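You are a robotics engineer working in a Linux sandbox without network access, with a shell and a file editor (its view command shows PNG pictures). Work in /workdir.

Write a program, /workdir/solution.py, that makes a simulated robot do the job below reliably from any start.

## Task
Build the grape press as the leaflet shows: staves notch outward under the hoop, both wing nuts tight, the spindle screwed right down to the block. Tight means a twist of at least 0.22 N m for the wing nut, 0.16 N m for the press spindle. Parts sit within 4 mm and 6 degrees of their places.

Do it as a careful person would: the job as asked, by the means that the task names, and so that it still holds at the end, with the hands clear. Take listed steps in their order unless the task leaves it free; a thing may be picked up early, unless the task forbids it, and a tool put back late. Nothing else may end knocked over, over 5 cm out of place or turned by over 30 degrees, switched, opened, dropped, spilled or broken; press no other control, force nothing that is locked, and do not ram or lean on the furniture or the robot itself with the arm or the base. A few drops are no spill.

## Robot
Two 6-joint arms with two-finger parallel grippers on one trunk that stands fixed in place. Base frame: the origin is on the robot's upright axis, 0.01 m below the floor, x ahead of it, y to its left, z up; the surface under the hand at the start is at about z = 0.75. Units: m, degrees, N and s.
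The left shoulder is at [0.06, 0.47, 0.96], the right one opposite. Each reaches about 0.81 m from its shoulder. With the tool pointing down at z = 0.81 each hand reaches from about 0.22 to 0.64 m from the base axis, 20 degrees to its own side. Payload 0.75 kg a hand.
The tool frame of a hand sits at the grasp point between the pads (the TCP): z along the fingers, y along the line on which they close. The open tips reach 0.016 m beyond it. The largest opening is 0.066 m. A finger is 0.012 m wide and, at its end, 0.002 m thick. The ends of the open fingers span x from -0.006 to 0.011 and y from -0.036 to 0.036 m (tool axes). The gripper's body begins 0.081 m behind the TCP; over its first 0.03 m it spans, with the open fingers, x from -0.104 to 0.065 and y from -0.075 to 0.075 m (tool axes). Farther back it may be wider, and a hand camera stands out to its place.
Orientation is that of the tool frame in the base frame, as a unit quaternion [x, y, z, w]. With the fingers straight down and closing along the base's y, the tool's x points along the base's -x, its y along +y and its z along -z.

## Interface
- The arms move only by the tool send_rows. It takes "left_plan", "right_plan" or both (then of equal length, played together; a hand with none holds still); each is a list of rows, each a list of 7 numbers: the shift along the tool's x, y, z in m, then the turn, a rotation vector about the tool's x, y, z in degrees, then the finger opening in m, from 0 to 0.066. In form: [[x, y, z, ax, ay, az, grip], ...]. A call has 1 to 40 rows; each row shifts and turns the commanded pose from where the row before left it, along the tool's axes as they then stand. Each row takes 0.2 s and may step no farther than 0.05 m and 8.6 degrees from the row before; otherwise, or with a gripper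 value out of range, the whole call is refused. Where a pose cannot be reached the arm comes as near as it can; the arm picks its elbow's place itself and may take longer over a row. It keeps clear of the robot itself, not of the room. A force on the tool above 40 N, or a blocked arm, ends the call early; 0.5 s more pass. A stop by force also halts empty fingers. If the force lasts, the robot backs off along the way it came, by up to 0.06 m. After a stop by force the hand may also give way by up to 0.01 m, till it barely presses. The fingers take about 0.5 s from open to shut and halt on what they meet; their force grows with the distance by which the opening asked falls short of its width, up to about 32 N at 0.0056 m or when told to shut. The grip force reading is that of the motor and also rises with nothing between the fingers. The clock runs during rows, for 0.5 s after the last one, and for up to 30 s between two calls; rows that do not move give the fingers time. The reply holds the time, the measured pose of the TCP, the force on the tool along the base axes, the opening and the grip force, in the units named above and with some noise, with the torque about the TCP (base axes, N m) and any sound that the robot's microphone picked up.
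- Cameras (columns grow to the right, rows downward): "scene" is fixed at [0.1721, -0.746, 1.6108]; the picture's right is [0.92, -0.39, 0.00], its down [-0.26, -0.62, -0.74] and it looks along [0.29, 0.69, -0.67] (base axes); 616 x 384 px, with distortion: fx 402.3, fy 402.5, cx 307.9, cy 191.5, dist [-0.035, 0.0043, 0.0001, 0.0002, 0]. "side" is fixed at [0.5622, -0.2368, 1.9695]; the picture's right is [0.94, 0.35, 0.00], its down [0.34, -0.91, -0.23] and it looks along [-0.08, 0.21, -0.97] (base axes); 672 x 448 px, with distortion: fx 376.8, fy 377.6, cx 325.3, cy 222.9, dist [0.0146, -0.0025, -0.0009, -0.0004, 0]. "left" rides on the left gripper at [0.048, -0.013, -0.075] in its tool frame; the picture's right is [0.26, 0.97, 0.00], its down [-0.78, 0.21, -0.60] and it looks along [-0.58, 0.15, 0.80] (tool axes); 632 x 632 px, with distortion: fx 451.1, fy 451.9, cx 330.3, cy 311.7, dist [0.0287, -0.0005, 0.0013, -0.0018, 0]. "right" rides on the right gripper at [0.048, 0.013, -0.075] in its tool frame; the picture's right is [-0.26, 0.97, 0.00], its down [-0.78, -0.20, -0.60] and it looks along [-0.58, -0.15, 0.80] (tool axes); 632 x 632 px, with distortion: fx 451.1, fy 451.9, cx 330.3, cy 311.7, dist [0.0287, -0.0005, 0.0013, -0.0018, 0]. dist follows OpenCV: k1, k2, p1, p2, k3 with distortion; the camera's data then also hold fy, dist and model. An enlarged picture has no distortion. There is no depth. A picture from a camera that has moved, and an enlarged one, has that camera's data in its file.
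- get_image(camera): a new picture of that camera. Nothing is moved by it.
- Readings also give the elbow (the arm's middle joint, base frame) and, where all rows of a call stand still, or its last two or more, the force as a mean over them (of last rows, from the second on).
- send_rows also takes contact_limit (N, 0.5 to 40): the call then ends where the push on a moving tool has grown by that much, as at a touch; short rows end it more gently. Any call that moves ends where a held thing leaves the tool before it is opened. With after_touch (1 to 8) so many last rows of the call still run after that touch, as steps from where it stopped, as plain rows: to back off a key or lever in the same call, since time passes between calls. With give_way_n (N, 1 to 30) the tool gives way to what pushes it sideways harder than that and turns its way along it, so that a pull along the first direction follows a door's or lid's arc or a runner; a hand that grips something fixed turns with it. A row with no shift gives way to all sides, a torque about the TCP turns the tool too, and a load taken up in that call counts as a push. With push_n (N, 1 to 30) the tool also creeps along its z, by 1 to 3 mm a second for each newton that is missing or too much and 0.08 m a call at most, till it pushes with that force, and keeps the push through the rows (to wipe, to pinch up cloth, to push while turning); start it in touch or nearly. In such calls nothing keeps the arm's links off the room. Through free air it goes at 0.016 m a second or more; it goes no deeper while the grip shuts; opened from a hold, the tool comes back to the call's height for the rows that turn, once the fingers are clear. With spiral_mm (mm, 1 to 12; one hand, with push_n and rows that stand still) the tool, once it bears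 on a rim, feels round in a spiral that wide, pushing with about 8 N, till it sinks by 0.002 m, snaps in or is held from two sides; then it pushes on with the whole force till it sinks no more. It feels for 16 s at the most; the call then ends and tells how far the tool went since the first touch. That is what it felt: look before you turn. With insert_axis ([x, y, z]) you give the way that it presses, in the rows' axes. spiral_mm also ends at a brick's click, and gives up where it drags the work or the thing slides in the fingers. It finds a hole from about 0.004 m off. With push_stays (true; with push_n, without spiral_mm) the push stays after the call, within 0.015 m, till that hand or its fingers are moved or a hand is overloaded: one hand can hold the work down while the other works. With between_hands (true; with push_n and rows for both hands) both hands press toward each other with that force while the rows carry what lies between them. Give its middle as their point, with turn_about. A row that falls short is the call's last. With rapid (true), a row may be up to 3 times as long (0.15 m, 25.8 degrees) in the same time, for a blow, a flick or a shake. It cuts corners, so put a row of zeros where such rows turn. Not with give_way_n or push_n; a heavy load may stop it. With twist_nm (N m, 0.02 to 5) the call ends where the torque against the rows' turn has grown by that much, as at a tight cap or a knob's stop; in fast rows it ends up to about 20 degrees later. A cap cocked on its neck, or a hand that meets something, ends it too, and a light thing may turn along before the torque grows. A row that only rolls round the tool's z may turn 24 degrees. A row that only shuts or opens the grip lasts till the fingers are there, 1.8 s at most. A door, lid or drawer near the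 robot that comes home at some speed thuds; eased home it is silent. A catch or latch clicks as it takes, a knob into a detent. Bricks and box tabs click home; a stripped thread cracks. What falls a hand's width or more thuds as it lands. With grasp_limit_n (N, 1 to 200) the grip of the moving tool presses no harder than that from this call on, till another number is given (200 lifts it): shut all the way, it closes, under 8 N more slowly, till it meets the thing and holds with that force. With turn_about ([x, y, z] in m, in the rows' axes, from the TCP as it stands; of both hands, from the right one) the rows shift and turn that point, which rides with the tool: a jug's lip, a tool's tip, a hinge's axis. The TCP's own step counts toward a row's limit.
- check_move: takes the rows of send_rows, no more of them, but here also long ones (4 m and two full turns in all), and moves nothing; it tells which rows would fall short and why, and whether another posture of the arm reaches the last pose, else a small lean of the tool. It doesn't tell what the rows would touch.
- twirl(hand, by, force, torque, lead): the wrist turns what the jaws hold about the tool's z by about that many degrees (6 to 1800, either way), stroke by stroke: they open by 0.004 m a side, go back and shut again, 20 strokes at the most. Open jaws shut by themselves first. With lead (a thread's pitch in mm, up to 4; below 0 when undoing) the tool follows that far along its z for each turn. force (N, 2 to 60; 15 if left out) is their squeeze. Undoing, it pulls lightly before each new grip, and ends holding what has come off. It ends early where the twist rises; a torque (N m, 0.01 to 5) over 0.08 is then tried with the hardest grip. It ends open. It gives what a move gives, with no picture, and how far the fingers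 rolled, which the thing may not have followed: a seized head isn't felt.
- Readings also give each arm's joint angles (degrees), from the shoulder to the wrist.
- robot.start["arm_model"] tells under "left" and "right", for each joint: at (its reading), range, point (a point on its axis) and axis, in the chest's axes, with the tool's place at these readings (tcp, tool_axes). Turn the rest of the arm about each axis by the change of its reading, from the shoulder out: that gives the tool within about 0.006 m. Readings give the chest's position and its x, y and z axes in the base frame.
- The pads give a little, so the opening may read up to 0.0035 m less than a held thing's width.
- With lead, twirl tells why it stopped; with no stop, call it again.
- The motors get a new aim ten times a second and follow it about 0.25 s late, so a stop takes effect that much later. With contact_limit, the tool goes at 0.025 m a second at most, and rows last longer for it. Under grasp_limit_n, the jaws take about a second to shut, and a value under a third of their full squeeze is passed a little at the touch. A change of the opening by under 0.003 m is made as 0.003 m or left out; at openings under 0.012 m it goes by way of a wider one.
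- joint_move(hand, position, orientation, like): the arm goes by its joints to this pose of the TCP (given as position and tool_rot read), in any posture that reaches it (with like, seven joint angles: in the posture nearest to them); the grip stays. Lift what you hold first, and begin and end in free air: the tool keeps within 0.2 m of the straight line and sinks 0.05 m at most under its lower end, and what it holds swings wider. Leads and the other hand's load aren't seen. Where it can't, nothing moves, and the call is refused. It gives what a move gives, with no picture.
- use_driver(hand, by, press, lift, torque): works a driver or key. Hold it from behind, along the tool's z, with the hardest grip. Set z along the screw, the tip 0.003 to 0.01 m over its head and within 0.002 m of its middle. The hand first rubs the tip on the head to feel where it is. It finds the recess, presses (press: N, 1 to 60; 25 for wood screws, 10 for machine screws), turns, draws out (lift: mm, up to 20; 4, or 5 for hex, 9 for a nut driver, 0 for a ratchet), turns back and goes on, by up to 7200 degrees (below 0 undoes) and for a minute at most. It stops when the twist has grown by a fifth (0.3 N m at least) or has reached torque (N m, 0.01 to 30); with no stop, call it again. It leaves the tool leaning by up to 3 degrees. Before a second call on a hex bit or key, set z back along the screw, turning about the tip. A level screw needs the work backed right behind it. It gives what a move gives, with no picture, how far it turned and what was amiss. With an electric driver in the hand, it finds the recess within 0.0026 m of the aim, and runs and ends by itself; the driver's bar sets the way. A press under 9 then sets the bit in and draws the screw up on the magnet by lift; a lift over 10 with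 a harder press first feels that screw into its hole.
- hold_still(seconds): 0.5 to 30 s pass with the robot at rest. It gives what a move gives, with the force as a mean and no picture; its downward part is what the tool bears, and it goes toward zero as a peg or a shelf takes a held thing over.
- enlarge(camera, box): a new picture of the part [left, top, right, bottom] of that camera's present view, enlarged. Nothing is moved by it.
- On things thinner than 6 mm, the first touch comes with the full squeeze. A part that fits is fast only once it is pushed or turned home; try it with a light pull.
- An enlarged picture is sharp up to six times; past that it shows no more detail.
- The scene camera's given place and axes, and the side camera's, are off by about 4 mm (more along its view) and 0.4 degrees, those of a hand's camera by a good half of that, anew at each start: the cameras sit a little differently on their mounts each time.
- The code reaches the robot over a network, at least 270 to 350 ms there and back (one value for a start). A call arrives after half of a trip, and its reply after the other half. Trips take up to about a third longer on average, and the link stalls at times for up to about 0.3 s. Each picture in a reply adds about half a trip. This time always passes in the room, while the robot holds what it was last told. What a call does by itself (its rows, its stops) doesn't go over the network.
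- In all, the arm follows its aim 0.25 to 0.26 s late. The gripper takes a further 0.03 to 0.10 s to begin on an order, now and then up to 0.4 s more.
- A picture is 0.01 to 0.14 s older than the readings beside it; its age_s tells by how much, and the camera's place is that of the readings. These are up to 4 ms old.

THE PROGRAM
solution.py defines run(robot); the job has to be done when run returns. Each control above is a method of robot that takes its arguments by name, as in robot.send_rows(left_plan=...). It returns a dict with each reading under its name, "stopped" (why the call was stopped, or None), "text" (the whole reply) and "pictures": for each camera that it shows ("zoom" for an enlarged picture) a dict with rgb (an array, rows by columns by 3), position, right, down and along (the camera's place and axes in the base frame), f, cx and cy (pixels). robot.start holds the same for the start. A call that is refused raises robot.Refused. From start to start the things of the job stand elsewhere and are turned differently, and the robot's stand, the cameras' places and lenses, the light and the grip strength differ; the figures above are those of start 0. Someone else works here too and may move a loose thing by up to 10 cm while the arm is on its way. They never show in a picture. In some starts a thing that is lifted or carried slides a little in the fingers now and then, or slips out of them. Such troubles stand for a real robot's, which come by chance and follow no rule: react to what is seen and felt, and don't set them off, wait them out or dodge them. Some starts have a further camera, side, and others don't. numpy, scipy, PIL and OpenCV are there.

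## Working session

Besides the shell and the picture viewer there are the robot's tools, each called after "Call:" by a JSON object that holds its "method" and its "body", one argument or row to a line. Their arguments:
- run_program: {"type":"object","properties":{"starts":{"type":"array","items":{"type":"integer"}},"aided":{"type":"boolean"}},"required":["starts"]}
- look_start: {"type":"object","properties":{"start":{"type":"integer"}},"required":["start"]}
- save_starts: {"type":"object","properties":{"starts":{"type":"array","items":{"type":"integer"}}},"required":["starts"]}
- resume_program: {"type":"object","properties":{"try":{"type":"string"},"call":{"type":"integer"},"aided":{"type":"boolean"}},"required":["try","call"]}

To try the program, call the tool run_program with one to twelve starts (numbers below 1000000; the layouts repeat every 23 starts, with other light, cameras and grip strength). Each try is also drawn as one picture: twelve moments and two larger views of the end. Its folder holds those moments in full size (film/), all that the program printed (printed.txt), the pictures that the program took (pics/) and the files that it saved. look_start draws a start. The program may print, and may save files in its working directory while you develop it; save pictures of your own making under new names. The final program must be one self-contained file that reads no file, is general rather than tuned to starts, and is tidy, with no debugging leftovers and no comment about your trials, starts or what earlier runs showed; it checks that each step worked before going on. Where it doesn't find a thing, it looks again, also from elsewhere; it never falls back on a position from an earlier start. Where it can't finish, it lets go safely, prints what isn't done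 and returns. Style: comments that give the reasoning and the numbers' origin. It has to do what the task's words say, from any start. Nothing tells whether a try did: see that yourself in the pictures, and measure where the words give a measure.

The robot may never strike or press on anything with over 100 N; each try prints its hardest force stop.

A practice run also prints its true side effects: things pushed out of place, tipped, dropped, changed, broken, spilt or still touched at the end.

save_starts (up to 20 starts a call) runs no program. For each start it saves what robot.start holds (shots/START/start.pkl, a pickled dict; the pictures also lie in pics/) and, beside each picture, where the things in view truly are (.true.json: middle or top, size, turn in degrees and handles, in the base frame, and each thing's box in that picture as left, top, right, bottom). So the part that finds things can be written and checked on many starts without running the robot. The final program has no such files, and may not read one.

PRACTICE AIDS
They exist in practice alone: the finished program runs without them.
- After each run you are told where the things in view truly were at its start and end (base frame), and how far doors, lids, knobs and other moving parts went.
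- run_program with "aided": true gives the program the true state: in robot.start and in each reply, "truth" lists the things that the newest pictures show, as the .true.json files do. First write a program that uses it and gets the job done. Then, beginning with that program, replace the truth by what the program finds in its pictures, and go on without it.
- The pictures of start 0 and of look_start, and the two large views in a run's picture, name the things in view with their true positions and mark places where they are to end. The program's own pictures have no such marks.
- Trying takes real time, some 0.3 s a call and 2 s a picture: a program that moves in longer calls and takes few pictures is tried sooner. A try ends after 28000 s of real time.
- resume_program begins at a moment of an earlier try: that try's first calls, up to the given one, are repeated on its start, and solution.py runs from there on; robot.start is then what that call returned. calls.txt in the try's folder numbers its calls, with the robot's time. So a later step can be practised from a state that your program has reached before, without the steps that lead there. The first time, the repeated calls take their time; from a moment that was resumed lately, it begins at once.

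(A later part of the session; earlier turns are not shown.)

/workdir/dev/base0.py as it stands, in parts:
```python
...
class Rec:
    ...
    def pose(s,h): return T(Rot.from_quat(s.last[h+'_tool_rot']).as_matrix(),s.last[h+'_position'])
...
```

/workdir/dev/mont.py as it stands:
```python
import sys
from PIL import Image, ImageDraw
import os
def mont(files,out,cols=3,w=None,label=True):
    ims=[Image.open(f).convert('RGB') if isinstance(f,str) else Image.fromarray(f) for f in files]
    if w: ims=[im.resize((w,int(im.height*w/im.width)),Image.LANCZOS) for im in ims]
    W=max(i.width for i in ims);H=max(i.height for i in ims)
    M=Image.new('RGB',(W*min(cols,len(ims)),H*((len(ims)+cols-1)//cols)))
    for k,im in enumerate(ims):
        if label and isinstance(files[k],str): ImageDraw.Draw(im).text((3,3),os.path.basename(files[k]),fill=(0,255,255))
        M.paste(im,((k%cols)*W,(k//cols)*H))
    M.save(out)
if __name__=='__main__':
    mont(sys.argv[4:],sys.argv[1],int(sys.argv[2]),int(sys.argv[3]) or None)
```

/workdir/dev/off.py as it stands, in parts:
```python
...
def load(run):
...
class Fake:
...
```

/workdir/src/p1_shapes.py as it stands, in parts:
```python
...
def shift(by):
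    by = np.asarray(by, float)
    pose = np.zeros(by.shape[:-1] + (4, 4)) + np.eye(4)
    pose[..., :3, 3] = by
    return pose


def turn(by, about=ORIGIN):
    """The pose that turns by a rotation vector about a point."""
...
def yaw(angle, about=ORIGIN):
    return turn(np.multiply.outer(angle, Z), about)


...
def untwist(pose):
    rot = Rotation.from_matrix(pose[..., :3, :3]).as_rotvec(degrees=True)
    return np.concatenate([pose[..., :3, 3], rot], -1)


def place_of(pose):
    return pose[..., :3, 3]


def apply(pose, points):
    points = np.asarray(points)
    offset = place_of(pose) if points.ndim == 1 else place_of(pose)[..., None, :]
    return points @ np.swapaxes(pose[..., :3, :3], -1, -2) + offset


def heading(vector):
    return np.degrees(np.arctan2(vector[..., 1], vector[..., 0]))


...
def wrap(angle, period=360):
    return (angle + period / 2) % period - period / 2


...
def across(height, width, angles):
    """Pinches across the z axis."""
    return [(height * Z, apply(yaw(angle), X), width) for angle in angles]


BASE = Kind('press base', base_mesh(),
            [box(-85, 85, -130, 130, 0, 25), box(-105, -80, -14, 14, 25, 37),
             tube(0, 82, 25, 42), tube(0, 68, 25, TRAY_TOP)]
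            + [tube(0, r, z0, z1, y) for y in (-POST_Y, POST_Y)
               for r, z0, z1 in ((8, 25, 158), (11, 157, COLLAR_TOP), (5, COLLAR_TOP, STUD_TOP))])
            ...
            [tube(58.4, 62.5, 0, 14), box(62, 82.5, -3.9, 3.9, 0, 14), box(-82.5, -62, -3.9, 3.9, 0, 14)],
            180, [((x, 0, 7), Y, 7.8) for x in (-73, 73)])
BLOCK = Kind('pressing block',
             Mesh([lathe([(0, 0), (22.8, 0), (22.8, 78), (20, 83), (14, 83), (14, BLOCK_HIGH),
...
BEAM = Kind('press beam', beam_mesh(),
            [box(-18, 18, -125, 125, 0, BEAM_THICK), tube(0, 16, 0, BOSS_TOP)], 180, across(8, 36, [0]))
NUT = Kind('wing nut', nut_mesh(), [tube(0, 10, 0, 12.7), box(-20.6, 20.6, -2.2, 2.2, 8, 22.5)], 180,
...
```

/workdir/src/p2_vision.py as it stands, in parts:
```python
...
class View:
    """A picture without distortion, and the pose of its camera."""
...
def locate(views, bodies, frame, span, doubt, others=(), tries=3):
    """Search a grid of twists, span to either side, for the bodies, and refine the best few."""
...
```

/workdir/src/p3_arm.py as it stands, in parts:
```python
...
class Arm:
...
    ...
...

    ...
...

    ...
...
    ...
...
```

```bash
# The hand, in the tool frame: from the task's figures and the fingers' outline in its camera
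# ---------------------------------------------------------------------------------------------

WIDE_OPEN = 66
TIP = np.array([3, 0, 15])  # the fingers' inner faces lean by 6 degrees, so they pinch at their ends


def finger_loft(side, gap):
    root = [(-22.4, 5.7, -40), (15.9, 4.5, -25), (15.9, 21.1, -25), (-22.4, 27.1, -40)]
    end = [(-2, 0, 16.2), (8, 0, 16.6), (8, 1.7, 16.6), (-2, 1.7, 16.2)]
    loft = np.array([root, end, [np.mean(end, 0)] * 4])
    return ((loft + gap / 2 * Y) * [1, side, 1])[:, ::side]


KNUCKLE = Mesh([prism([(-22.4, -40), (-28, -75), (28, -75), (26, -42), (23, -34), (15.9, -27)],
                      -30, -4.5)[..., [0, 2, 1]] * [1, -1, 1]])
FINGER_DOTS = Mesh([finger_loft(1, 0)]).dots(3)
FINGER_DOTS = np.concatenate([FINGER_DOTS[FINGER_DOTS[:, 2] > 0], Mesh([finger_loft(1, 0)]).dots(7),
                              KNUCKLE.dots(12)])
# Rail, camera, a housing opposite the camera with its bracket, and the wrist.
PALM = Mesh([cuboid(-35, 28, -75, 75, -105, -75), cuboid(31, 65, -28, 28, -100, -75),
             cuboid(-112, -62, -23, 23, -140, -92), cuboid(-62, -35, -13, 13, -140, -105),
             cuboid(-40, 28, -28, 28, -225, -105)])
PALM_DOTS = PALM.dots(16)
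LINK = Mesh([lathe([(0, -20), (32, -20), (32, 310), (0, 310)], n=8)])  # upper arm or forearm
LINK_DOTS = LINK.dots(30)


def hand_dots(gap):
    finger = FINGER_DOTS + gap / 2 * Y
    return np.concatenate([finger, finger * [1, -1, 1], PALM_DOTS])


def aimed(point, way, tilt):
    """The tool with its fingertips at a point, leaning by tilt so that they point that way, camera below."""
    return shift(point) @ yaw(way) @ turn(np.multiply.outer(180 - tilt, Y)) @ shift(-TIP)


# ---------------------------------------------------------------------------------------------
# An arm
# ---------------------------------------------------------------------------------------------

# From joint to joint with the arm straight up, as robot.start["arm_model"] has them.
LINKS = [(0, 0, 0), (0, 0, 0), (59.55, 0, 300), (0, 0, 200), (0, 0, 100), (0, 0, 199.7)]
# Waist, shoulder, elbow, forearm roll, wrist pitch, wrist roll. The elbow and the wrist keep
# off straight, where the robot's force reading and its own solving for the joints go wild.
LOWEST = np.array([-100, -65, 38, -150, 14, -168])
HIGHEST = np.array([100, 66, 160, 150, 104, 168])
PARKED = np.array([-25, -35, 105, 0, 80, 0])
# How far the readings may be off: the arm's stand (a twist), its joints, its camera's mount.
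FAULT_SIZES = np.array([25, 25, 25, 1, 1, 1.5] + [1, 1, 1, 3, 3, 3] + [3, 3, 4, 0.3, 0.3, 0.3])


class Arm:
    """Knows where its tool truly is at given joint readings, and brings the joints to given readings."""

    def __init__(self, robot, name):
        self.robot, self.name, self.side = robot, name, 1 if name == 'left' else -1
        self.shoulder = np.array([60, 470 * self.side, 960])
        self.mount = shift([47.5, -12.4 * self.side, -75]) @ yaw(90 - 14.9 * self.side) @ turn(-36.65 * X)
        self.faults = np.zeros(18)
        self.sightings = []  # (joints, camera pose, frame, weights) from pictures of the press
        self.finger_fit = None
        self.drag = np.zeros(2)  # what the shoulder lags beyond lead(), going up and going down
        self.held, self.in_hand = None, None  # a thing, and its pose in the tool frame
        self.opening = WIDE_OPEN
        self.read(robot.start)
        self.command = self.nominal(self.joints)

    # Kinematics

    def chain(self, joints):
        """The frames of the six joints, from the shoulder; the last is the tool."""
        roll, pose, frames = -self.side * Z, np.eye(4), []
        for link, axis, angle in zip(LINKS, (roll, Y, Y, roll, Y, roll), np.moveaxis(joints, -1, 0)):
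            pose = pose @ shift(link) @ turn(np.multiply.outer(angle, axis))
            frames.append(pose)
        return np.array(frames)

    def nominal(self, joints):
        """The tool pose that the robot reads, and is to be told, at these joint readings."""
        return shift(self.shoulder) @ self.chain(joints)[-1]

    def frames(self, joints, faults=None):
        faults = self.faults if faults is None else faults
        return shift(self.shoulder) @ twist(faults[:6]) @ self.chain(joints + faults[6:12])

    @property
    def tool(self):
        return self.frames(self.joints)[-1]

    def camera(self, joints, faults=None):
        faults = self.faults if faults is None else faults
        return self.frames(joints, faults)[-1] @ self.mount @ twist(faults[12:])

    def solve(self, tools):
        """The joint readings (elbow up, wrist bent down) for true tool poses; too far off gives a straight elbow."""
        tools = inv(shift(self.shoulder) @ twist(self.faults[:6])) @ tools
        wrist = apply(tools, np.negative(LINKS[5]))
        upper, fore, crook = norm(LINKS[2]), LINKS[3][2] + LINKS[4][2], np.arctan2(LINKS[2][0], LINKS[2][2])
        bend = np.arccos(np.clip(((wrist ** 2).sum(-1) - upper ** 2 - fore ** 2) / (2 * upper * fore), -1, 1))
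        shoulder = np.degrees(np.arctan2(norm(wrist[..., :2], axis=-1), wrist[..., 2]) - crook
                              - np.arctan2(fore * np.sin(bend), upper + fore * np.cos(bend)))
        waist, elbow = heading(wrist), np.degrees(bend + crook)
        rest = turn(np.multiply.outer(-shoulder - elbow, Y)) @ yaw(-waist) @ tools
        joints = [-self.side * waist, shoulder, elbow, -self.side * heading(rest[..., :3, 2]), lean(rest),
                  -self.side * heading(rest[..., 2, :3] * [-1, 1, 1])]
        return np.stack(joints, -1) - self.faults[6:12]

    def line(self, start, end, step):
        """Joint readings along the straight way between two tool poses, the first left out."""
        way = untwist(inv(start) @ end)
        count = int(max(norm(way[:3]), 4 * norm(way[3:])) / step) + 1
        return self.solve(start @ twist(np.linspace(0, 1, count + 1)[1:, None] * way))

    # Readings and calibration

    def read(self, reply):
        def get(what):
            return np.array(reply[f'{self.name}_{what}'], float)
        # The joints are read to 0.1 degrees, which is 1 mm at the tool; its place is read finer.
        joints = np.delete(get('joint angles'), 2)
        places = place_of(self.nominal(joints + np.vstack([np.zeros(6), 0.01 * np.eye(6)])))
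        slopes = (places[1:] - places[0]) / 0.01
        self.joints = joints + slopes @ np.linalg.solve(slopes.T @ slopes + 10 * np.eye(3),
                                                        1000 * get('position') - places[0])
        self.gap, self.torque = 1000 * get('finger_gap'), get('torque')
        self.stopped = reply.get('stopped')

    def look(self):
        view = View(self.robot.get_image(camera=self.name)['pictures'][self.name])
        view.pose, view.joints = self.camera(self.joints), self.joints
        for side in (-1, 1):
            view.blot(apply(self.tool, finger_loft(side, self.gap).reshape(-1, 3)), 7)
            view.blot(apply(self.tool, (KNUCKLE.corners + self.gap / 2 * Y) * [1, side, 1]), 7)
        return view

    def bodies(self):
        frames = self.frames(self.joints)
        fingers = Mesh([finger_loft(side, self.gap) for side in (-1, 1)])
        return [(LINK, frames[1]), (LINK, frames[2]), (PALM, frames[5]), (fingers, frames[5]),
                (KNUCKLE, frames[5] @ shift(self.gap / 2 * Y)), (KNUCKLE, frames[5] @ shift(-(self.gap / 2 + 34.5) * Y))]

    def sight(self, view, fit, frame):
        """Note where a picture of the press shows the camera to be."""
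        # No one picture counts for more than 0.3 mm and 0.07 degrees, which the readings are good for.
        spread = inv(fit.sureness + 1e-6 * np.eye(6)) + np.diag([0.3] * 3 + [0.07] * 3) ** 2
        self.sightings.append((view.joints, inv(fit.move) @ view.pose, frame, np.linalg.cholesky(inv(spread)).T))

    def calibrate(self):
        """Find the constant faults that best explain the sightings; gives how far each is then off, in spreads."""
        joints, cameras, frames, weights = map(np.array, zip(*self.sightings))

        def misses(faults):
            off = untwist(inv(frames) @ self.camera(joints, faults) @ inv(cameras) @ frames)
            return (weights @ off[..., None])[..., 0]

        prior, pull = np.diag(1 / FAULT_SIZES ** 2), np.zeros(18)
        if self.finger_fit is not None:
            mount, sureness = self.finger_fit
            prior[12:, 12:] += sureness
            pull[12:] = sureness @ mount
        for tolerance in (30, 10, 4, 4, 4):
            miss = misses(self.faults)
            slopes = np.array([(misses(self.faults + step) - miss).ravel() for step in 0.01 * np.eye(18)]) / 0.01
            weighted = slopes / np.repeat(1 + (norm(miss, axis=1) / tolerance) ** 2, 6)
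            self.faults = self.faults + np.linalg.solve(weighted @ slopes.T + prior,
                                                        pull - prior @ self.faults - weighted @ miss.ravel())
        return norm(misses(self.faults), axis=1)

    # Moving

    def lead(self, joints, ways):
        """By how much the command must lead each joint to keep it moving that way (-1 to 1).

        The figures are the gaps between command and reading in slow moves through free air:
        a sag under the arm's weight, and friction, which at the shoulder grows with the reach.
        """
        reach = (norm(place_of(self.chain(joints)[4])[:2]) - 550) / 1000
        up, down = self.drag + [-3.38 - 7 * reach, -0.6 - 3 * reach]
        sag = np.array([0, (up + down) / 2, -0.1, 0, -0.28, 0])
        friction = np.array([0.12, (down - up) / 2, np.clip(0.15 - 2 * reach, 0.1, 0.5), 0.17, 0.2, 0.05])
        return sag + friction * ways

    def send(self, commands, opening=None, **limits):
        """Play rows through the given poses, as the robot reads them. False if the call was stopped."""
        self.opening = self.opening if opening is None else float(np.clip(opening, 0, WIDE_OPEN))
        rows = []
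        for command in commands:
            way = untwist(inv(self.command) @ command)
            count = int(max(norm(way[:3]) / 49, norm(way[3:]) / 8.5)) + 1  # a row's limits
            poses = twist(np.linspace(0, 1, count + 1)[:, None] * way)
            steps = untwist(inv(poses[:-1]) @ poses[1:]) * ([0.001] * 3 + [1] * 3)
            rows += [[*step, self.opening / 1000] for step in steps.round(7).tolist()]
            self.command = command
        for first in range(0, len(rows), 40):
            self.read(self.robot.send_rows(**{f'{self.name}_plan': rows[first:first + 40]}, **limits))
            if self.stopped:
                self.command = self.nominal(self.joints)
                return False
        return True

    def follow(self, path, opening=None, **limits):
        """Take the joints through a list of readings, leading each by its friction."""
        commands, before, ways = [], self.joints, np.zeros(6)
        for joints in path:
            push = np.tanh((joints - before) / 0.08)
            ways = ways * (1 - abs(push)) + push
            if not commands and len(path) > 1:  # take up the slack first, so that all joints start together
                commands.append(before + self.lead(before, ways))
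            commands.append(joints + self.lead(joints, ways))
            before = joints
        self.ways = ways
        return self.send(self.nominal(np.array(commands)), opening, **limits)

    def travel(self, path, opening=None):
        """Follow a path through free air, and learn from where the shoulder ends how much it lags."""
        arrived = self.follow(path, opening)
        if arrived and abs(self.ways[1]) > 0.99:
            way = int(self.ways[1] > 0)
            self.drag[way] = np.clip(self.drag[way] + 0.6 * (path[-1][1] - self.joints[1]), -2.5, 1)
        return arrived

    def settle(self, tool, point=TIP, within=(1, 2), tries=6):
        """Nudge the tool to a pose till a point of it is within so much sideways and in height."""
        for attempt in range(tries + 1):
            here = apply(self.tool, point)
            off = apply(tool, point) - here
            if norm(off[:2]) < within[0] and abs(off[2]) < within[1]:
                return True
            if attempt < tries:
                self.travel(self.line(self.tool, tool, 10))
        return False

    def grip(self, opening, **limits):
        self.send([self.command] * 2, opening, **limits)

    def jump(self, joints):
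        """Go by the joints, which also makes the commanded pose known."""
        self.command = self.nominal(joints)
        self.read(self.robot.joint_move(hand=self.name, position=(place_of(self.command) / 1000).tolist(),
                                        orientation=Rotation.from_matrix(self.command[:3, :3]).as_quat().tolist(),
                                        like=np.insert(joints, 2, 0).tolist()))


def in_reach(joints):
    return ((joints > LOWEST) & (joints < HIGHEST)).all(-1)


def sweep(stops, arm):
    """Joint readings from stop to stop, about a row apart, starting and ending gently."""
    fine = np.concatenate([np.linspace(a, b, 30) for a, b in zip(stops, stops[1:])])
    poses = arm.nominal(fine)
    steps = untwist(inv(poses[:-1]) @ poses[1:])
    rows = np.r_[0, np.cumsum(np.maximum(norm(steps[:, :3], axis=1) / 42, norm(steps[:, 3:], axis=1) / 8) + 1e-9)]
    count = int(rows[-1] + 2.4)
    pace = np.minimum(1, np.minimum(np.arange(count) + 1, count - np.arange(count)) / 2.5)
    marks = np.cumsum(pace) / pace.sum() * rows[-1]
    return np.array([np.interp(marks, rows, joint) for joint in fine.T]).T
E
cat > /workdir/dev/build.py <<'E'
import sys,glob
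src=''.join(open(f).read() for f in sorted(glob.glob('/workdir/src/p*.py')))
open('/workdir/dev/core.py','w').write(src)
for f in sys.argv[1:]: src+='\n\n'+open('/workdir/dev/'+f+'.py').read()
open('/workdir/solution.py','w').write(src)
compile(src,'solution.py','exec')
E
cat > /workdir/dev/off.py <<'E'
"offline helpers"
import sys,pickle,glob,os,time,json
sys.path.insert(0,'/workdir/dev')
from core import *
import core
from mont import mont
np.set_printoptions(suppress=True,linewidth=200,precision=2)
def draw(v,bodies,others=(),k=1,col=(0,255,0),im=None):
    if im is None:
        im=v.rgb.copy();im[v.free==0,2]|=96;im=cv2.resize(im,None,fx=k,fy=k,interpolation=cv2.INTER_CUBIC)
    if len(bodies):
        p,n=v.outline(bodies,others,4/k)
        for u in (v.project(p)+.5)*k-.5: im[int(round(u[1])),int(round(u[0]))]=col
    return im
def load(run):
    "list of (call, kwargs, state, picture)"
    run='/workdir/runs/'+run
    L=pickle.load(open(run+'/log.pkl','rb'));fs=sorted((f for f in glob.glob(run+'/pics/*.png') if not os.path.basename(f).startswith('000')),key=lambda f:int(os.path.basename(f).split('_')[0]))
    P=[];last={}
    for n,k,q,i in L:
        last.update(q)
        for c,p in q.get('pictures',{}).items():
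            if n=='start': continue
            p.update(file=fs[len(P)],cam=k['camera'],zoom=c=='zoom',state=dict(last),call=i);P.append(p)
    return L,P
def pic(p): return {**p,'rgb':cv2.imread(p['file'])[...,::-1].copy()}
class Fake:
    def __init__(s,start): s.start=start
    def get_image(s,camera): return {'pictures':{camera:pic(s.p)}}
def handview(arm,p):
    arm.robot=Fake(None);arm.robot.p=p;arm.read(p['state']);return arm.look()
E
cd /workdir && python3 dev/build.py && cat > /tmp/a.py <<'E'
import sys,time;t=time.time();sys.path.insert(0,'/workdir/dev')
from off import *
print('import',time.time()-t,len(hand_dots(0)),len(FINGER_DOTS),[len(k.dots) for k in(STAVE,HOOP,BEAM,PLATE,BLOCK,NUT,SPINDLE)])
ims=[]
for run in ['008_start13','008_start22']:
    L,P=load(run)
    v=View(pic(P[0]));t=time.time()
    pose=shift([540,0,740]);f=locate([v],[(BASE.mesh,pose)],pose,[150,220,0,0,0,20],[100,100,10,.3,.3,20]);pose=f.move@pose
    pose=shift(place_of(pose))@yaw(heading(pose[:3,0]))
    print(untwist(pose),f.support,f.count,time.time()-t);ims.append(draw(v,[(BASE.mesh,pose)]))
    for h in('left','right'):
        arm=Arm(Fake(L[0][2]),h);H=[p for p in P if p['cam']==h];t=time.time();S=[]
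        F=pose@shift(60*Z)
        for i,p in enumerate(H):
            v=handview(arm,p)
            if i==0: print('mount',untwist(inv(v.pose)@View(pic(p)).pose))
            f=locate([v],[(BASE.mesh,pose)],v.pose,np.array([0,0,20,9,9,8])*(1 if i<3 else .4),[30,30,30,9,9,9],tries=3 if i<3 else 1)
            f=refine([v],[(BASE.mesh,pose)],F,[50]*6,move=f.move,reaches=(2,));S.append(f.support)
            if f.support>.3: arm.sight(v,f,F);m=arm.calibrate()
        print(np.array(S));print(m);print(arm.faults,time.time()-t)
        J,C,Fs,W=map(np.array,zip(*arm.sightings));print('res',np.median(abs(untwist(inv(Fs)@arm.camera(J)@inv(C)@Fs)),0)*1.48)
        ims.append(draw(handview(arm,H[3]),[(BASE.mesh,pose)]))
        # same, with joints from the camera reading
        Cr=np.array([View(pic(p)).pose for p,s in zip(H,S) if s>.3]);a0=Arm(Fake(L[0][2]),h)
        M=a0.mount@twist(untwist(inv(a0.camera(J))@Cr).mean(0));J2=a0.solve(Cr@inv(M));ok=abs(J2-J).max(1)<3
        print('dq',(J2-J)[ok].std(0))
        arm.sightings=[(j,*s[1:]) for j,s,o in zip(J2,arm.sightings,ok) if o];arm.calibrate();print('res cam',np.median(abs(untwist(inv(Fs)@arm.camera(J2)@inv(C)@Fs))[ok],0)*1.48)
print(H[0]['position'].tolist(),H[0]['right'].tolist())
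mont(ims,'/tmp/m.png',3,500)
E
rm -f /tmp/m.png; OMP_NUM_THREADS=1 python3 /tmp/a.py
```

```text
import 0.43932437896728516 835 252 [158, 268, 432, 290, 234, 39, 155]
[495.55 -26.47 748.47   0.     0.     4.33] 0.7467327 355 0.05591702461242676
mount [-1.15  0.74  1.01 -0.08  0.02  0.01]
[0.71 0.67 0.69 0.65 0.77 0.73 0.72 0.72 0.64 0.74 0.74 0.74 0.68 0.76 0.75 0.72 0.76 0.76 0.76 0.7  0.78 0.77]
[3.84 5.74 2.36 3.13 3.44 3.7  3.56 4.67 5.23 3.48 4.74 2.78 2.71 4.33 1.25 4.55 5.22 2.29 2.46 9.73 2.54 2.47]
[  7.19 -10.17  -3.73  -0.01  -0.66  -0.51   0.23   0.62   0.19  -2.59   0.96  -3.92  -2.07   1.34  -3.17  -0.02   0.15   0.18] 2.499781608581543
res [0.67 0.6  0.46 0.06 0.1  0.13]
dq [0.06 0.17 0.33 0.16 0.16 0.15]
res cam [0.18 0.33 0.29 0.07 0.01 0.08]
mount [-0.54  0.53 -0.04 -0.1   0.2  -0.05]
[0.69 0.66 0.61 0.59 0.72 0.61 0.69 0.68 0.67 0.57 0.64 0.68 0.66 0.71 0.65 0.65 0.71 0.69 0.68 0.67 0.7  0.68]
[4.49 1.72 5.3  4.69 1.82 3.97 6.73 4.8  2.57 3.12 2.09 3.43 0.87 1.58 8.   3.18 5.43 1.95 2.67 4.05 2.16 1.56]
[ 2.44 -5.68 -3.89 -0.15  0.35  0.52  0.23 -0.22 -0.22 -2.12 -0.45 -3.86 -0.01 -0.74  2.01  0.06  0.03 -0.02] 2.3463330268859863
res [0.45 0.3  0.27 0.1  0.1  0.13]
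dq [0.08 0.16 0.29 0.17 0.22 0.15]
res cam [0.14 0.12 0.14 0.08 0.09 0.1 ]
[510.81  -3.12 744.59   0.     0.    -4.78] 0.7537557 330 0.04249739646911621
mount [-1.37  1.    0.86 -0.06 -0.04 -0.06]
[0.68 0.63 0.65 0.63 0.73 0.69 0.7  0.7  0.65 0.7  0.72 0.74 0.66 0.74 0.75 0.67 0.75 0.69 0.71 0.67 0.73 0.74]
[3.06 3.01 2.25 5.9  3.15 3.44 4.12 2.54 2.96 5.11 4.61 6.14 1.82 2.62 1.18 3.5  3.32 2.64 3.24 3.08 1.07 2.56]
[  0.18 -11.04  -2.49   0.     0.08  -0.16   0.07  -0.09   0.2   -1.48  -0.17   1.28   0.03   1.2   -1.21  -0.04  -0.12  -0.1 ] 2.384704113006592
res [0.72 0.65 0.34 0.08 0.07 0.06]
dq [0.06 0.18 0.29 0.16 0.18 0.15]
res cam [0.09 0.21 0.21 0.05 0.07 0.04]
mount [ 0.55  0.21 -0.57 -0.3  -0.05  0.08]
[0.65 0.63 0.72 0.65 0.71 0.7  0.67 0.69 0.64 0.72 0.69 0.72 0.7  0.73 0.71 0.71 0.74 0.72 0.76 0.71 0.74 0.73]
[7.35 4.34 2.62 5.42 2.44 2.5  4.33 6.47 3.64 3.2  3.84 1.36 8.85 3.71 2.95 2.31 2.2  1.52 6.   1.78 2.74 1.61]
[  7.96 -12.51  -3.53   0.47  -0.15  -0.8   -0.36   0.2   -0.19   4.01   2.04  -3.79  -0.33   0.1   -2.08   0.05   0.21   0.11] 2.3088738918304443
res [0.56 0.49 0.51 0.09 0.09 0.16]
dq [0.09 0.14 0.28 0.21 0.2  0.21]
res cam [0.18 0.17 0.23 0.06 0.05 0.06]
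[0.2664, 0.017, 1.0715] [-0.0616, 0.9951, 0.0772]
```

```bash
cd /workdir && cat > /tmp/a.py <<'E'
import sys;sys.path.insert(0,'/workdir/dev')
from off import *
L,P=load('010_start13')
for n,k,q,i in L[:5]: print(n,q['clock'],q['left_position'],q['left_joint angles'],q['right_position'],q['right_joint angles'],q['right_contact_force'])
L,P=load('011_start13')
for h in('left','right'):
  a=Arm(Fake(L[0][2]),h)
  for p in P:
    if p['cam']==h and not p['zoom']:
        a.read(p['state']);print(h,'cam',p['position']*1000,'from joints',place_of(a.camera(a.joints)),'tcp from cam',place_of(View(pic(p)).pose@inv(a.mount)),'tcp',np.array(p['state'][h+'_position'])*1000,p['state'][h+'_contact_force'])
print([q for n,k,q,i in L if n=='get_image'][0]['text'])
L,P=load('008_start13');print([n for n,k,q,i in L][36:60])
E
OMP_NUM_THREADS=1 python3 /tmp/a.py
```

```text
start 0.0 [0.3115, 0.1686, 1.0784] [50.1, 7.2, 0.0, 77.5, 0.2, 96.1, 50.0] [0.2838, -0.0594, 1.0485] [61.4, 23.0, 0.0, 60.2, 0.0, 97.5, 61.4] [-0.3, 0.5, 0.7]
joint_move 2.2 [0.7349, 0.469, 0.9176] [0.1, 43.0, 0.0, 61.5, 0.0, 32.4, -0.1] [0.2836, -0.0593, 1.0485] [61.4, 23.0, 0.0, 60.2, 0.1, 97.5, 61.4] [-0.3, -0.4, 1.3]
joint_move 4.4 [0.7354, 0.4688, 0.918] [0.1, 43.0, 0.0, 61.4, 0.1, 32.4, -0.2] [0.7806, -0.4694, 0.8875] [0.0, 58.0, 0.0, 38.7, 0.3, 40.1, 0.2] [-28.6, 0.0, 0.6]
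send_rows 5.6 [0.7353, 0.4689, 0.918] [0.1, 43.0, 0.0, 61.4, 0.1, 32.4, -0.2] [0.7809, -0.4693, 0.8876] [0.0, 58.1, 0.0, 38.6, 0.3, 40.1, 0.1] [-28.7, -0.3, 0.9]
send_rows 6.6 [0.7353, 0.4689, 0.918] [0.1, 43.0, 0.0, 61.4, 0.1, 32.4, -0.2] [0.7809, -0.4693, 0.8876] [0.0, 58.1, 0.0, 38.6, 0.3, 40.1, 0.1] [-29.4, -0.1, 1.3]
left cam [ 469.3  456.2 1110.2] from joints [ 468.75  456.5  1110.34] tcp from cam [ 538.81  468.64 1054.99] tcp [ 538.2  468.9 1055.1] [0.0, -1.2, 5.3]
left cam [ 469.6  456.2 1107.4] from joints [ 469.16  456.69 1107.52] tcp from cam [ 539.27  468.51 1052.36] tcp [ 538.7  469.  1052.4] [-8.0, -0.4, -3.3]
left cam [ 469.7  456.7 1107.3] from joints [ 469.2   457.12 1107.62] tcp from cam [ 539.38  469.21 1052.31] tcp [ 538.8  469.6 1052.6] [-3.5, -0.1, 0.0]
left cam [ 469.6  457.1 1107.3] from joints [ 468.92  457.31 1107.69] tcp from cam [ 539.16  469.48 1052.14] tcp [ 538.4  469.6 1052.5] [-9.1, -0.6, -3.5]
left cam [ 469.7  457.4 1107.4] from joints [ 469.05  457.66 1107.55] tcp from cam [ 539.29  469.93 1052.3 ] tcp [ 538.6  470.1 1052.4] [-3.3, -0.2, 1.2]
left cam [ 469.2  457.1 1106.9] from joints [ 468.74  457.45 1107.24] tcp from cam [ 538.57  469.52 1051.5 ] tcp [ 538.   469.8 1051.8] [-12.5, -0.6, -5.1]
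right cam [ 473.6 -457.1 1094.8] from joints [ 474.16 -456.38 1094.39] tcp from cam [ 541.32 -469.32 1037.36] tcp [ 541.9 -468.6 1036.9] [20.4, 0.3, 4.0]
right cam [ 472.9 -457.8 1095.4] from joints [ 473.67 -457.24 1095.22] tcp from cam [ 540.67 -470.04 1038.02] tcp [ 541.5 -469.5 1037.9] [15.6, 0.5, 3.6]
right cam [ 472.6 -457.8 1094.9] from joints [ 473.5  -457.24 1094.73] tcp from cam [ 540.4  -470.03 1037.55] tcp [ 541.3 -469.5 1037.4] [20.6, 0.4, 5.5]
right cam [ 472.8 -457.9 1094.9] from joints [ 473.61 -457.31 1094.78] tcp from cam [ 540.67 -470.13 1037.63] tcp [ 541.5 -469.6 1037.5] [17.3, 1.1, 3.0]
right cam [ 473.  -458.2 1094.9] from joints [ 473.63 -457.79 1094.65] tcp from cam [ 540.87 -470.7  1037.69] tcp [ 541.5 -470.4 1037.4] [19.3, -0.8, 4.5]
right cam [ 473.  -458.2 1094.4] from joints [ 473.67 -457.72 1094.21] tcp from cam [ 540.9  -470.7  1037.23] tcp [ 541.6 -470.3 1037. ] [20.6, -0.6, 5.3]
taken
['send_rows', 'get_image', 'enlarge', 'enlarge', 'send_rows', 'get_image', 'send_rows', 'get_image', 'send_rows', 'get_image', 'send_rows', 'get_image', 'enlarge', 'enlarge', 'send_rows', 'get_image', 'send_rows', 'get_image', 'send_rows', 'get_image', 'send_rows', 'get_image', 'enlarge', 'enlarge']
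```

View /tmp/m.png

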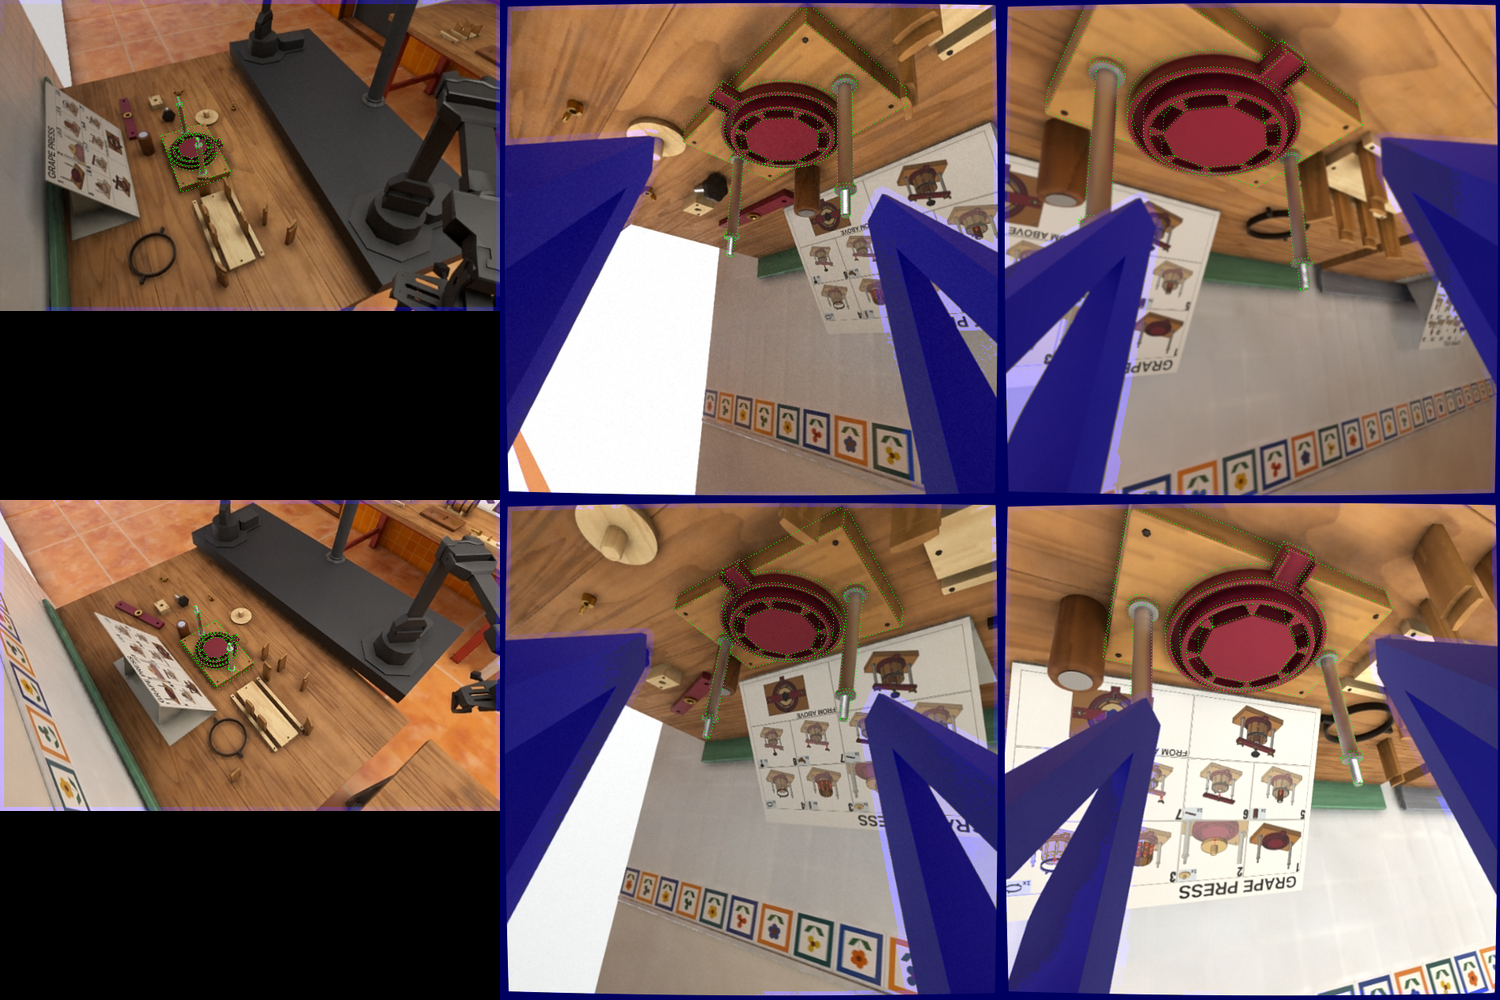

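```bash
cd /workdir/src && python3 - <<'E'
import re
s=open('p3_arm.py').read()
s=s.replace("""        self.mount = shift([47.5, -12.4 * self.side, -75]) @ yaw(90 - 14.9 * self.side) @ turn(-36.65 * X)
""","")
s=s.replace("""        self.command = self.nominal(self.joints)

    # Kinematics""","""        self.command = self.nominal(self.joints)
        self.mount = inv(self.command) @ View(robot.start['pictures'][name]).pose

    # Kinematics""")
s=s.replace("""        self.ways = ways
        return self.send(self.nominal(np.array(commands)), opening, **limits)""","""        self.ways = ways
        # The still row at the end lets the arm come to rest before it is read.
        return self.send(self.nominal(np.array(commands + commands[-1:])), opening, **limits)""")
open('p3_arm.py','w').write(s)
s=open('p1_shapes.py').read()
s=s.replace("""180, [((x, 0, 7), Y, 7.8) for x in (-73, 73)])""","""180, [((x, 0, 7), Y, 7.8) for x in (-73, 73)]
            + [(60.45 * way + 7 * Z, way, 4.1) for way in apply(yaw(np.arange(0, 360, 15)), X)])""")
s=s.replace("""180, across(8, 36, [0]))""","""180,
            across(8, 36, [0]) + across(20.5, 32, range(15, 180, 15)))""")
open('p1_shapes.py','w').write(s)
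E
cat > /tmp/a.py <<'E'
import sys,time;sys.path.insert(0,'/workdir/dev')
from off import *
OUT={}
for d in sorted(glob.glob('/workdir/shots/*'),key=lambda d:int(os.path.basename(d))):
    s=int(os.path.basename(d));st=pickle.load(open(d+'/start.pkl','rb'));T={}
    for f in glob.glob(d+'/pics/*.true.json'):
        for t in json.load(open(f))['things']: T[t['name'],tuple(t['centre'])]=t
    T=list(T.values());z=min(t['foot_top_z'][0] for t in T if t['name']=='oak stave')
    V=[View(st['pictures'][c]) for c in('scene','side')];R=[]
    for v in V:
        pose=shift([540,0,z*1000]);f=locate([v],[(BASE.mesh,pose)],pose,[150,220,0,0,0,20],[100,100,3,.3,.3,20]);R.append((f.support,untwist(f.move@pose)[[0,1,5]]))
    sup,b=max(R,key=lambda r:r[0]);pose=shift([b[0],b[1],z*1000])@yaw(b[2])
    OUT[s]=dict(press=pose,things=T)
    o=''
    for t in T:
        c=np.array(t['centre'])*1000;v=c[:2]-[60,470 if t['name'] in('oak stave','iron hoop') else -470];r=norm(v)
        if t['name']=='leaflet': o+=f" L{apply(inv(pose),c)[:2].round()}{wrap(t['yaw']-b[2],180):.0f}"
        elif r>700 or t['name']=='wing nut' and r>590: o+=f" {t['name'].split()[-1]} {r:.0f}/{wrap(t['yaw']-heading(v),180):.0f}"
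    print(s,s%23,len(T),f'{R[0][0]:.2f} {R[1][0]:.2f}',b.round(),o)
pickle.dump(OUT,open('/workdir/dev/layouts.pkl','wb'))
E
cd /workdir; python3 dev/build.py; rm -f dev/fit1.pkl; OMP_NUM_THREADS=1 python3 /tmp/a.py
```

```text
0 0 15 0.71 0.69 [509.  56.  -3.] 
1 1 15 0.70 0.81 [528. -29.   1.] 
2 2 15 0.64 0.74 [ 548. -132.   -6.]  hoop 747/14 beam 706/5
3 3 15 0.70 0.73 [485. -96.  -4.]  hoop 708/9
4 4 16 0.67 0.61 [487.  -7.  -4.]  L[247.   6.]-86
5 5 15 0.45 0.59 [489.  99.   6.] 
6 6 15 0.67 0.75 [531.   3.  -7.]  hoop 704/-4
7 7 15 0.65 0.64 [535.   8.  -0.]  stave 721/90
8 8 15 0.31 0.67 [515. -91.   1.] 
9 9 15 0.62 0.42 [507.  -9.   4.]  beam 712/16
10 10 15 0.38 0.65 [505.  34.  -5.] 
11 11 15 0.67 0.63 [565. -28.   4.]  beam 714/79
12 12 15 0.68 0.61 [ 527. -104.   -1.] 
13 13 15 0.73 0.62 [495. -27.   4.] 
14 14 16 0.69 0.63 [515. -50.  -4.]  stave 712/-79 coil 1539/13
15 15 15 0.69 0.70 [562. -32.  -2.]  beam 704/79
16 16 15 0.73 0.55 [487. -66.   0.] 
17 17 15 0.67 0.62 [535.  35.  -5.]  hoop 700/11
18 18 16 0.70 0.77 [ 551. -140.    5.]  hoop 749/-2 coil 1409/20
19 19 15 0.63 0.58 [556. -60.   4.]  beam 700/41
20 20 15 0.44 0.72 [622. -21.   7.]  stave 750/-45 hoop 709/22 block 760/-45 beam 746/86 nut 590/-86
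21 21 15 0.73 0.60 [516. -29.   2.] 
22 22 15 0.72 0.55 [511.  -4.  -5.] 
23 0 15 0.65 0.61 [559. -19.  -3.]  stave 734/75 stave 727/82 hoop 701/-68
24 1 15 0.38 0.53 [533. -25.   1.] 
25 2 15 0.70 0.74 [516.  69.  -7.]  beam 718/-12
26 3 16 0.23 0.21 [683.  37.  11.]  stave 732/46 hoop 793/23 coil 1296/15
27 4 16 0.72 0.69 [502.   8.  -2.]  L[233. -15.]-88
28 5 15 0.43 0.70 [490.  97.   6.] 
29 6 15 0.69 0.79 [537.   4.  -7.]  hoop 704/-4
30 7 15 0.70 0.67 [597. -51.   0.]  stave 790/-89 hoop 729/-63
31 8 15 0.56 0.50 [522. -77.   2.] 
32 9 15 0.73 0.66 [522. -12.   3.]  beam 712/16
33 10 15 0.66 0.65 [494.  47.  -5.] 
34 11 16 0.71 0.68 [574. -28.   4.]  beam 714/79 coil 1532/18
35 12 15 0.67 0.62 [537. -83.  -1.] 
36 13 15 0.65 0.44 [493. -25.   4.] 
37 14 15 0.71 0.61 [506. -52.  -4.]  stave 712/-79
38 15 16 0.70 0.63 [572. -52.  -2.]  beam 704/79 coil 1559/16
39 16 16 0.66 0.48 [507. -68.   0.]  L[220.  -5.]-89
100 8 15 0.63 0.69 [507. -91.   1.] 
207 0 15 0.70 0.58 [510.  47.  -3.] 
333 11 16 0.68 0.66 [560. -23.   3.]  beam 714/79 coil 1532/18
512 6 15 0.47 0.72 [541.   4.  -7.]  hoop 704/-4
777 18 15 0.69 0.59 [550. -48.   6.] 
1000 11 15 0.72 0.59 [554. -37.   4.]  beam 714/79
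1501 6 15 0.36 0.59 [538.   2.  -7.]  hoop 704/-4
2048 1 15 0.75 0.75 [532. -24.   1.] 
5003 12 15 0.70 0.70 [535. -76.  -0.] 
9999 17 15 0.71 0.77 [536.  27.  -5.]  hoop 700/11
12345 17 15 0.60 0.78 [532.  28.  -5.]  hoop 700/11
50000 21 15 0.50 0.70 [512. -66.   1.] 
77777 14 16 0.69 0.63 [524. -42.  -3.]  stave 712/-79 coil 1539/13
100000 19 15 0.67 0.47 [553. -58.   4.]  beam 700/41
250001 14 15 0.69 0.63 [519. -45.  -4.]  stave 712/-79
400003 10 15 0.63 0.67 [503.  35.  -6.] 
500000 3 16 0.73 0.63 [ 488. -108.   -4.]  hoop 708/9 coil 1490/13
654321 17 15 0.66 0.63 [542.  62.  -5.]  hoop 700/11
900001 11 15 0.72 0.56 [564. -35.   3.]  beam 714/79
999999 5 15 0.67 0.48 [488.  97.   6.] 
```

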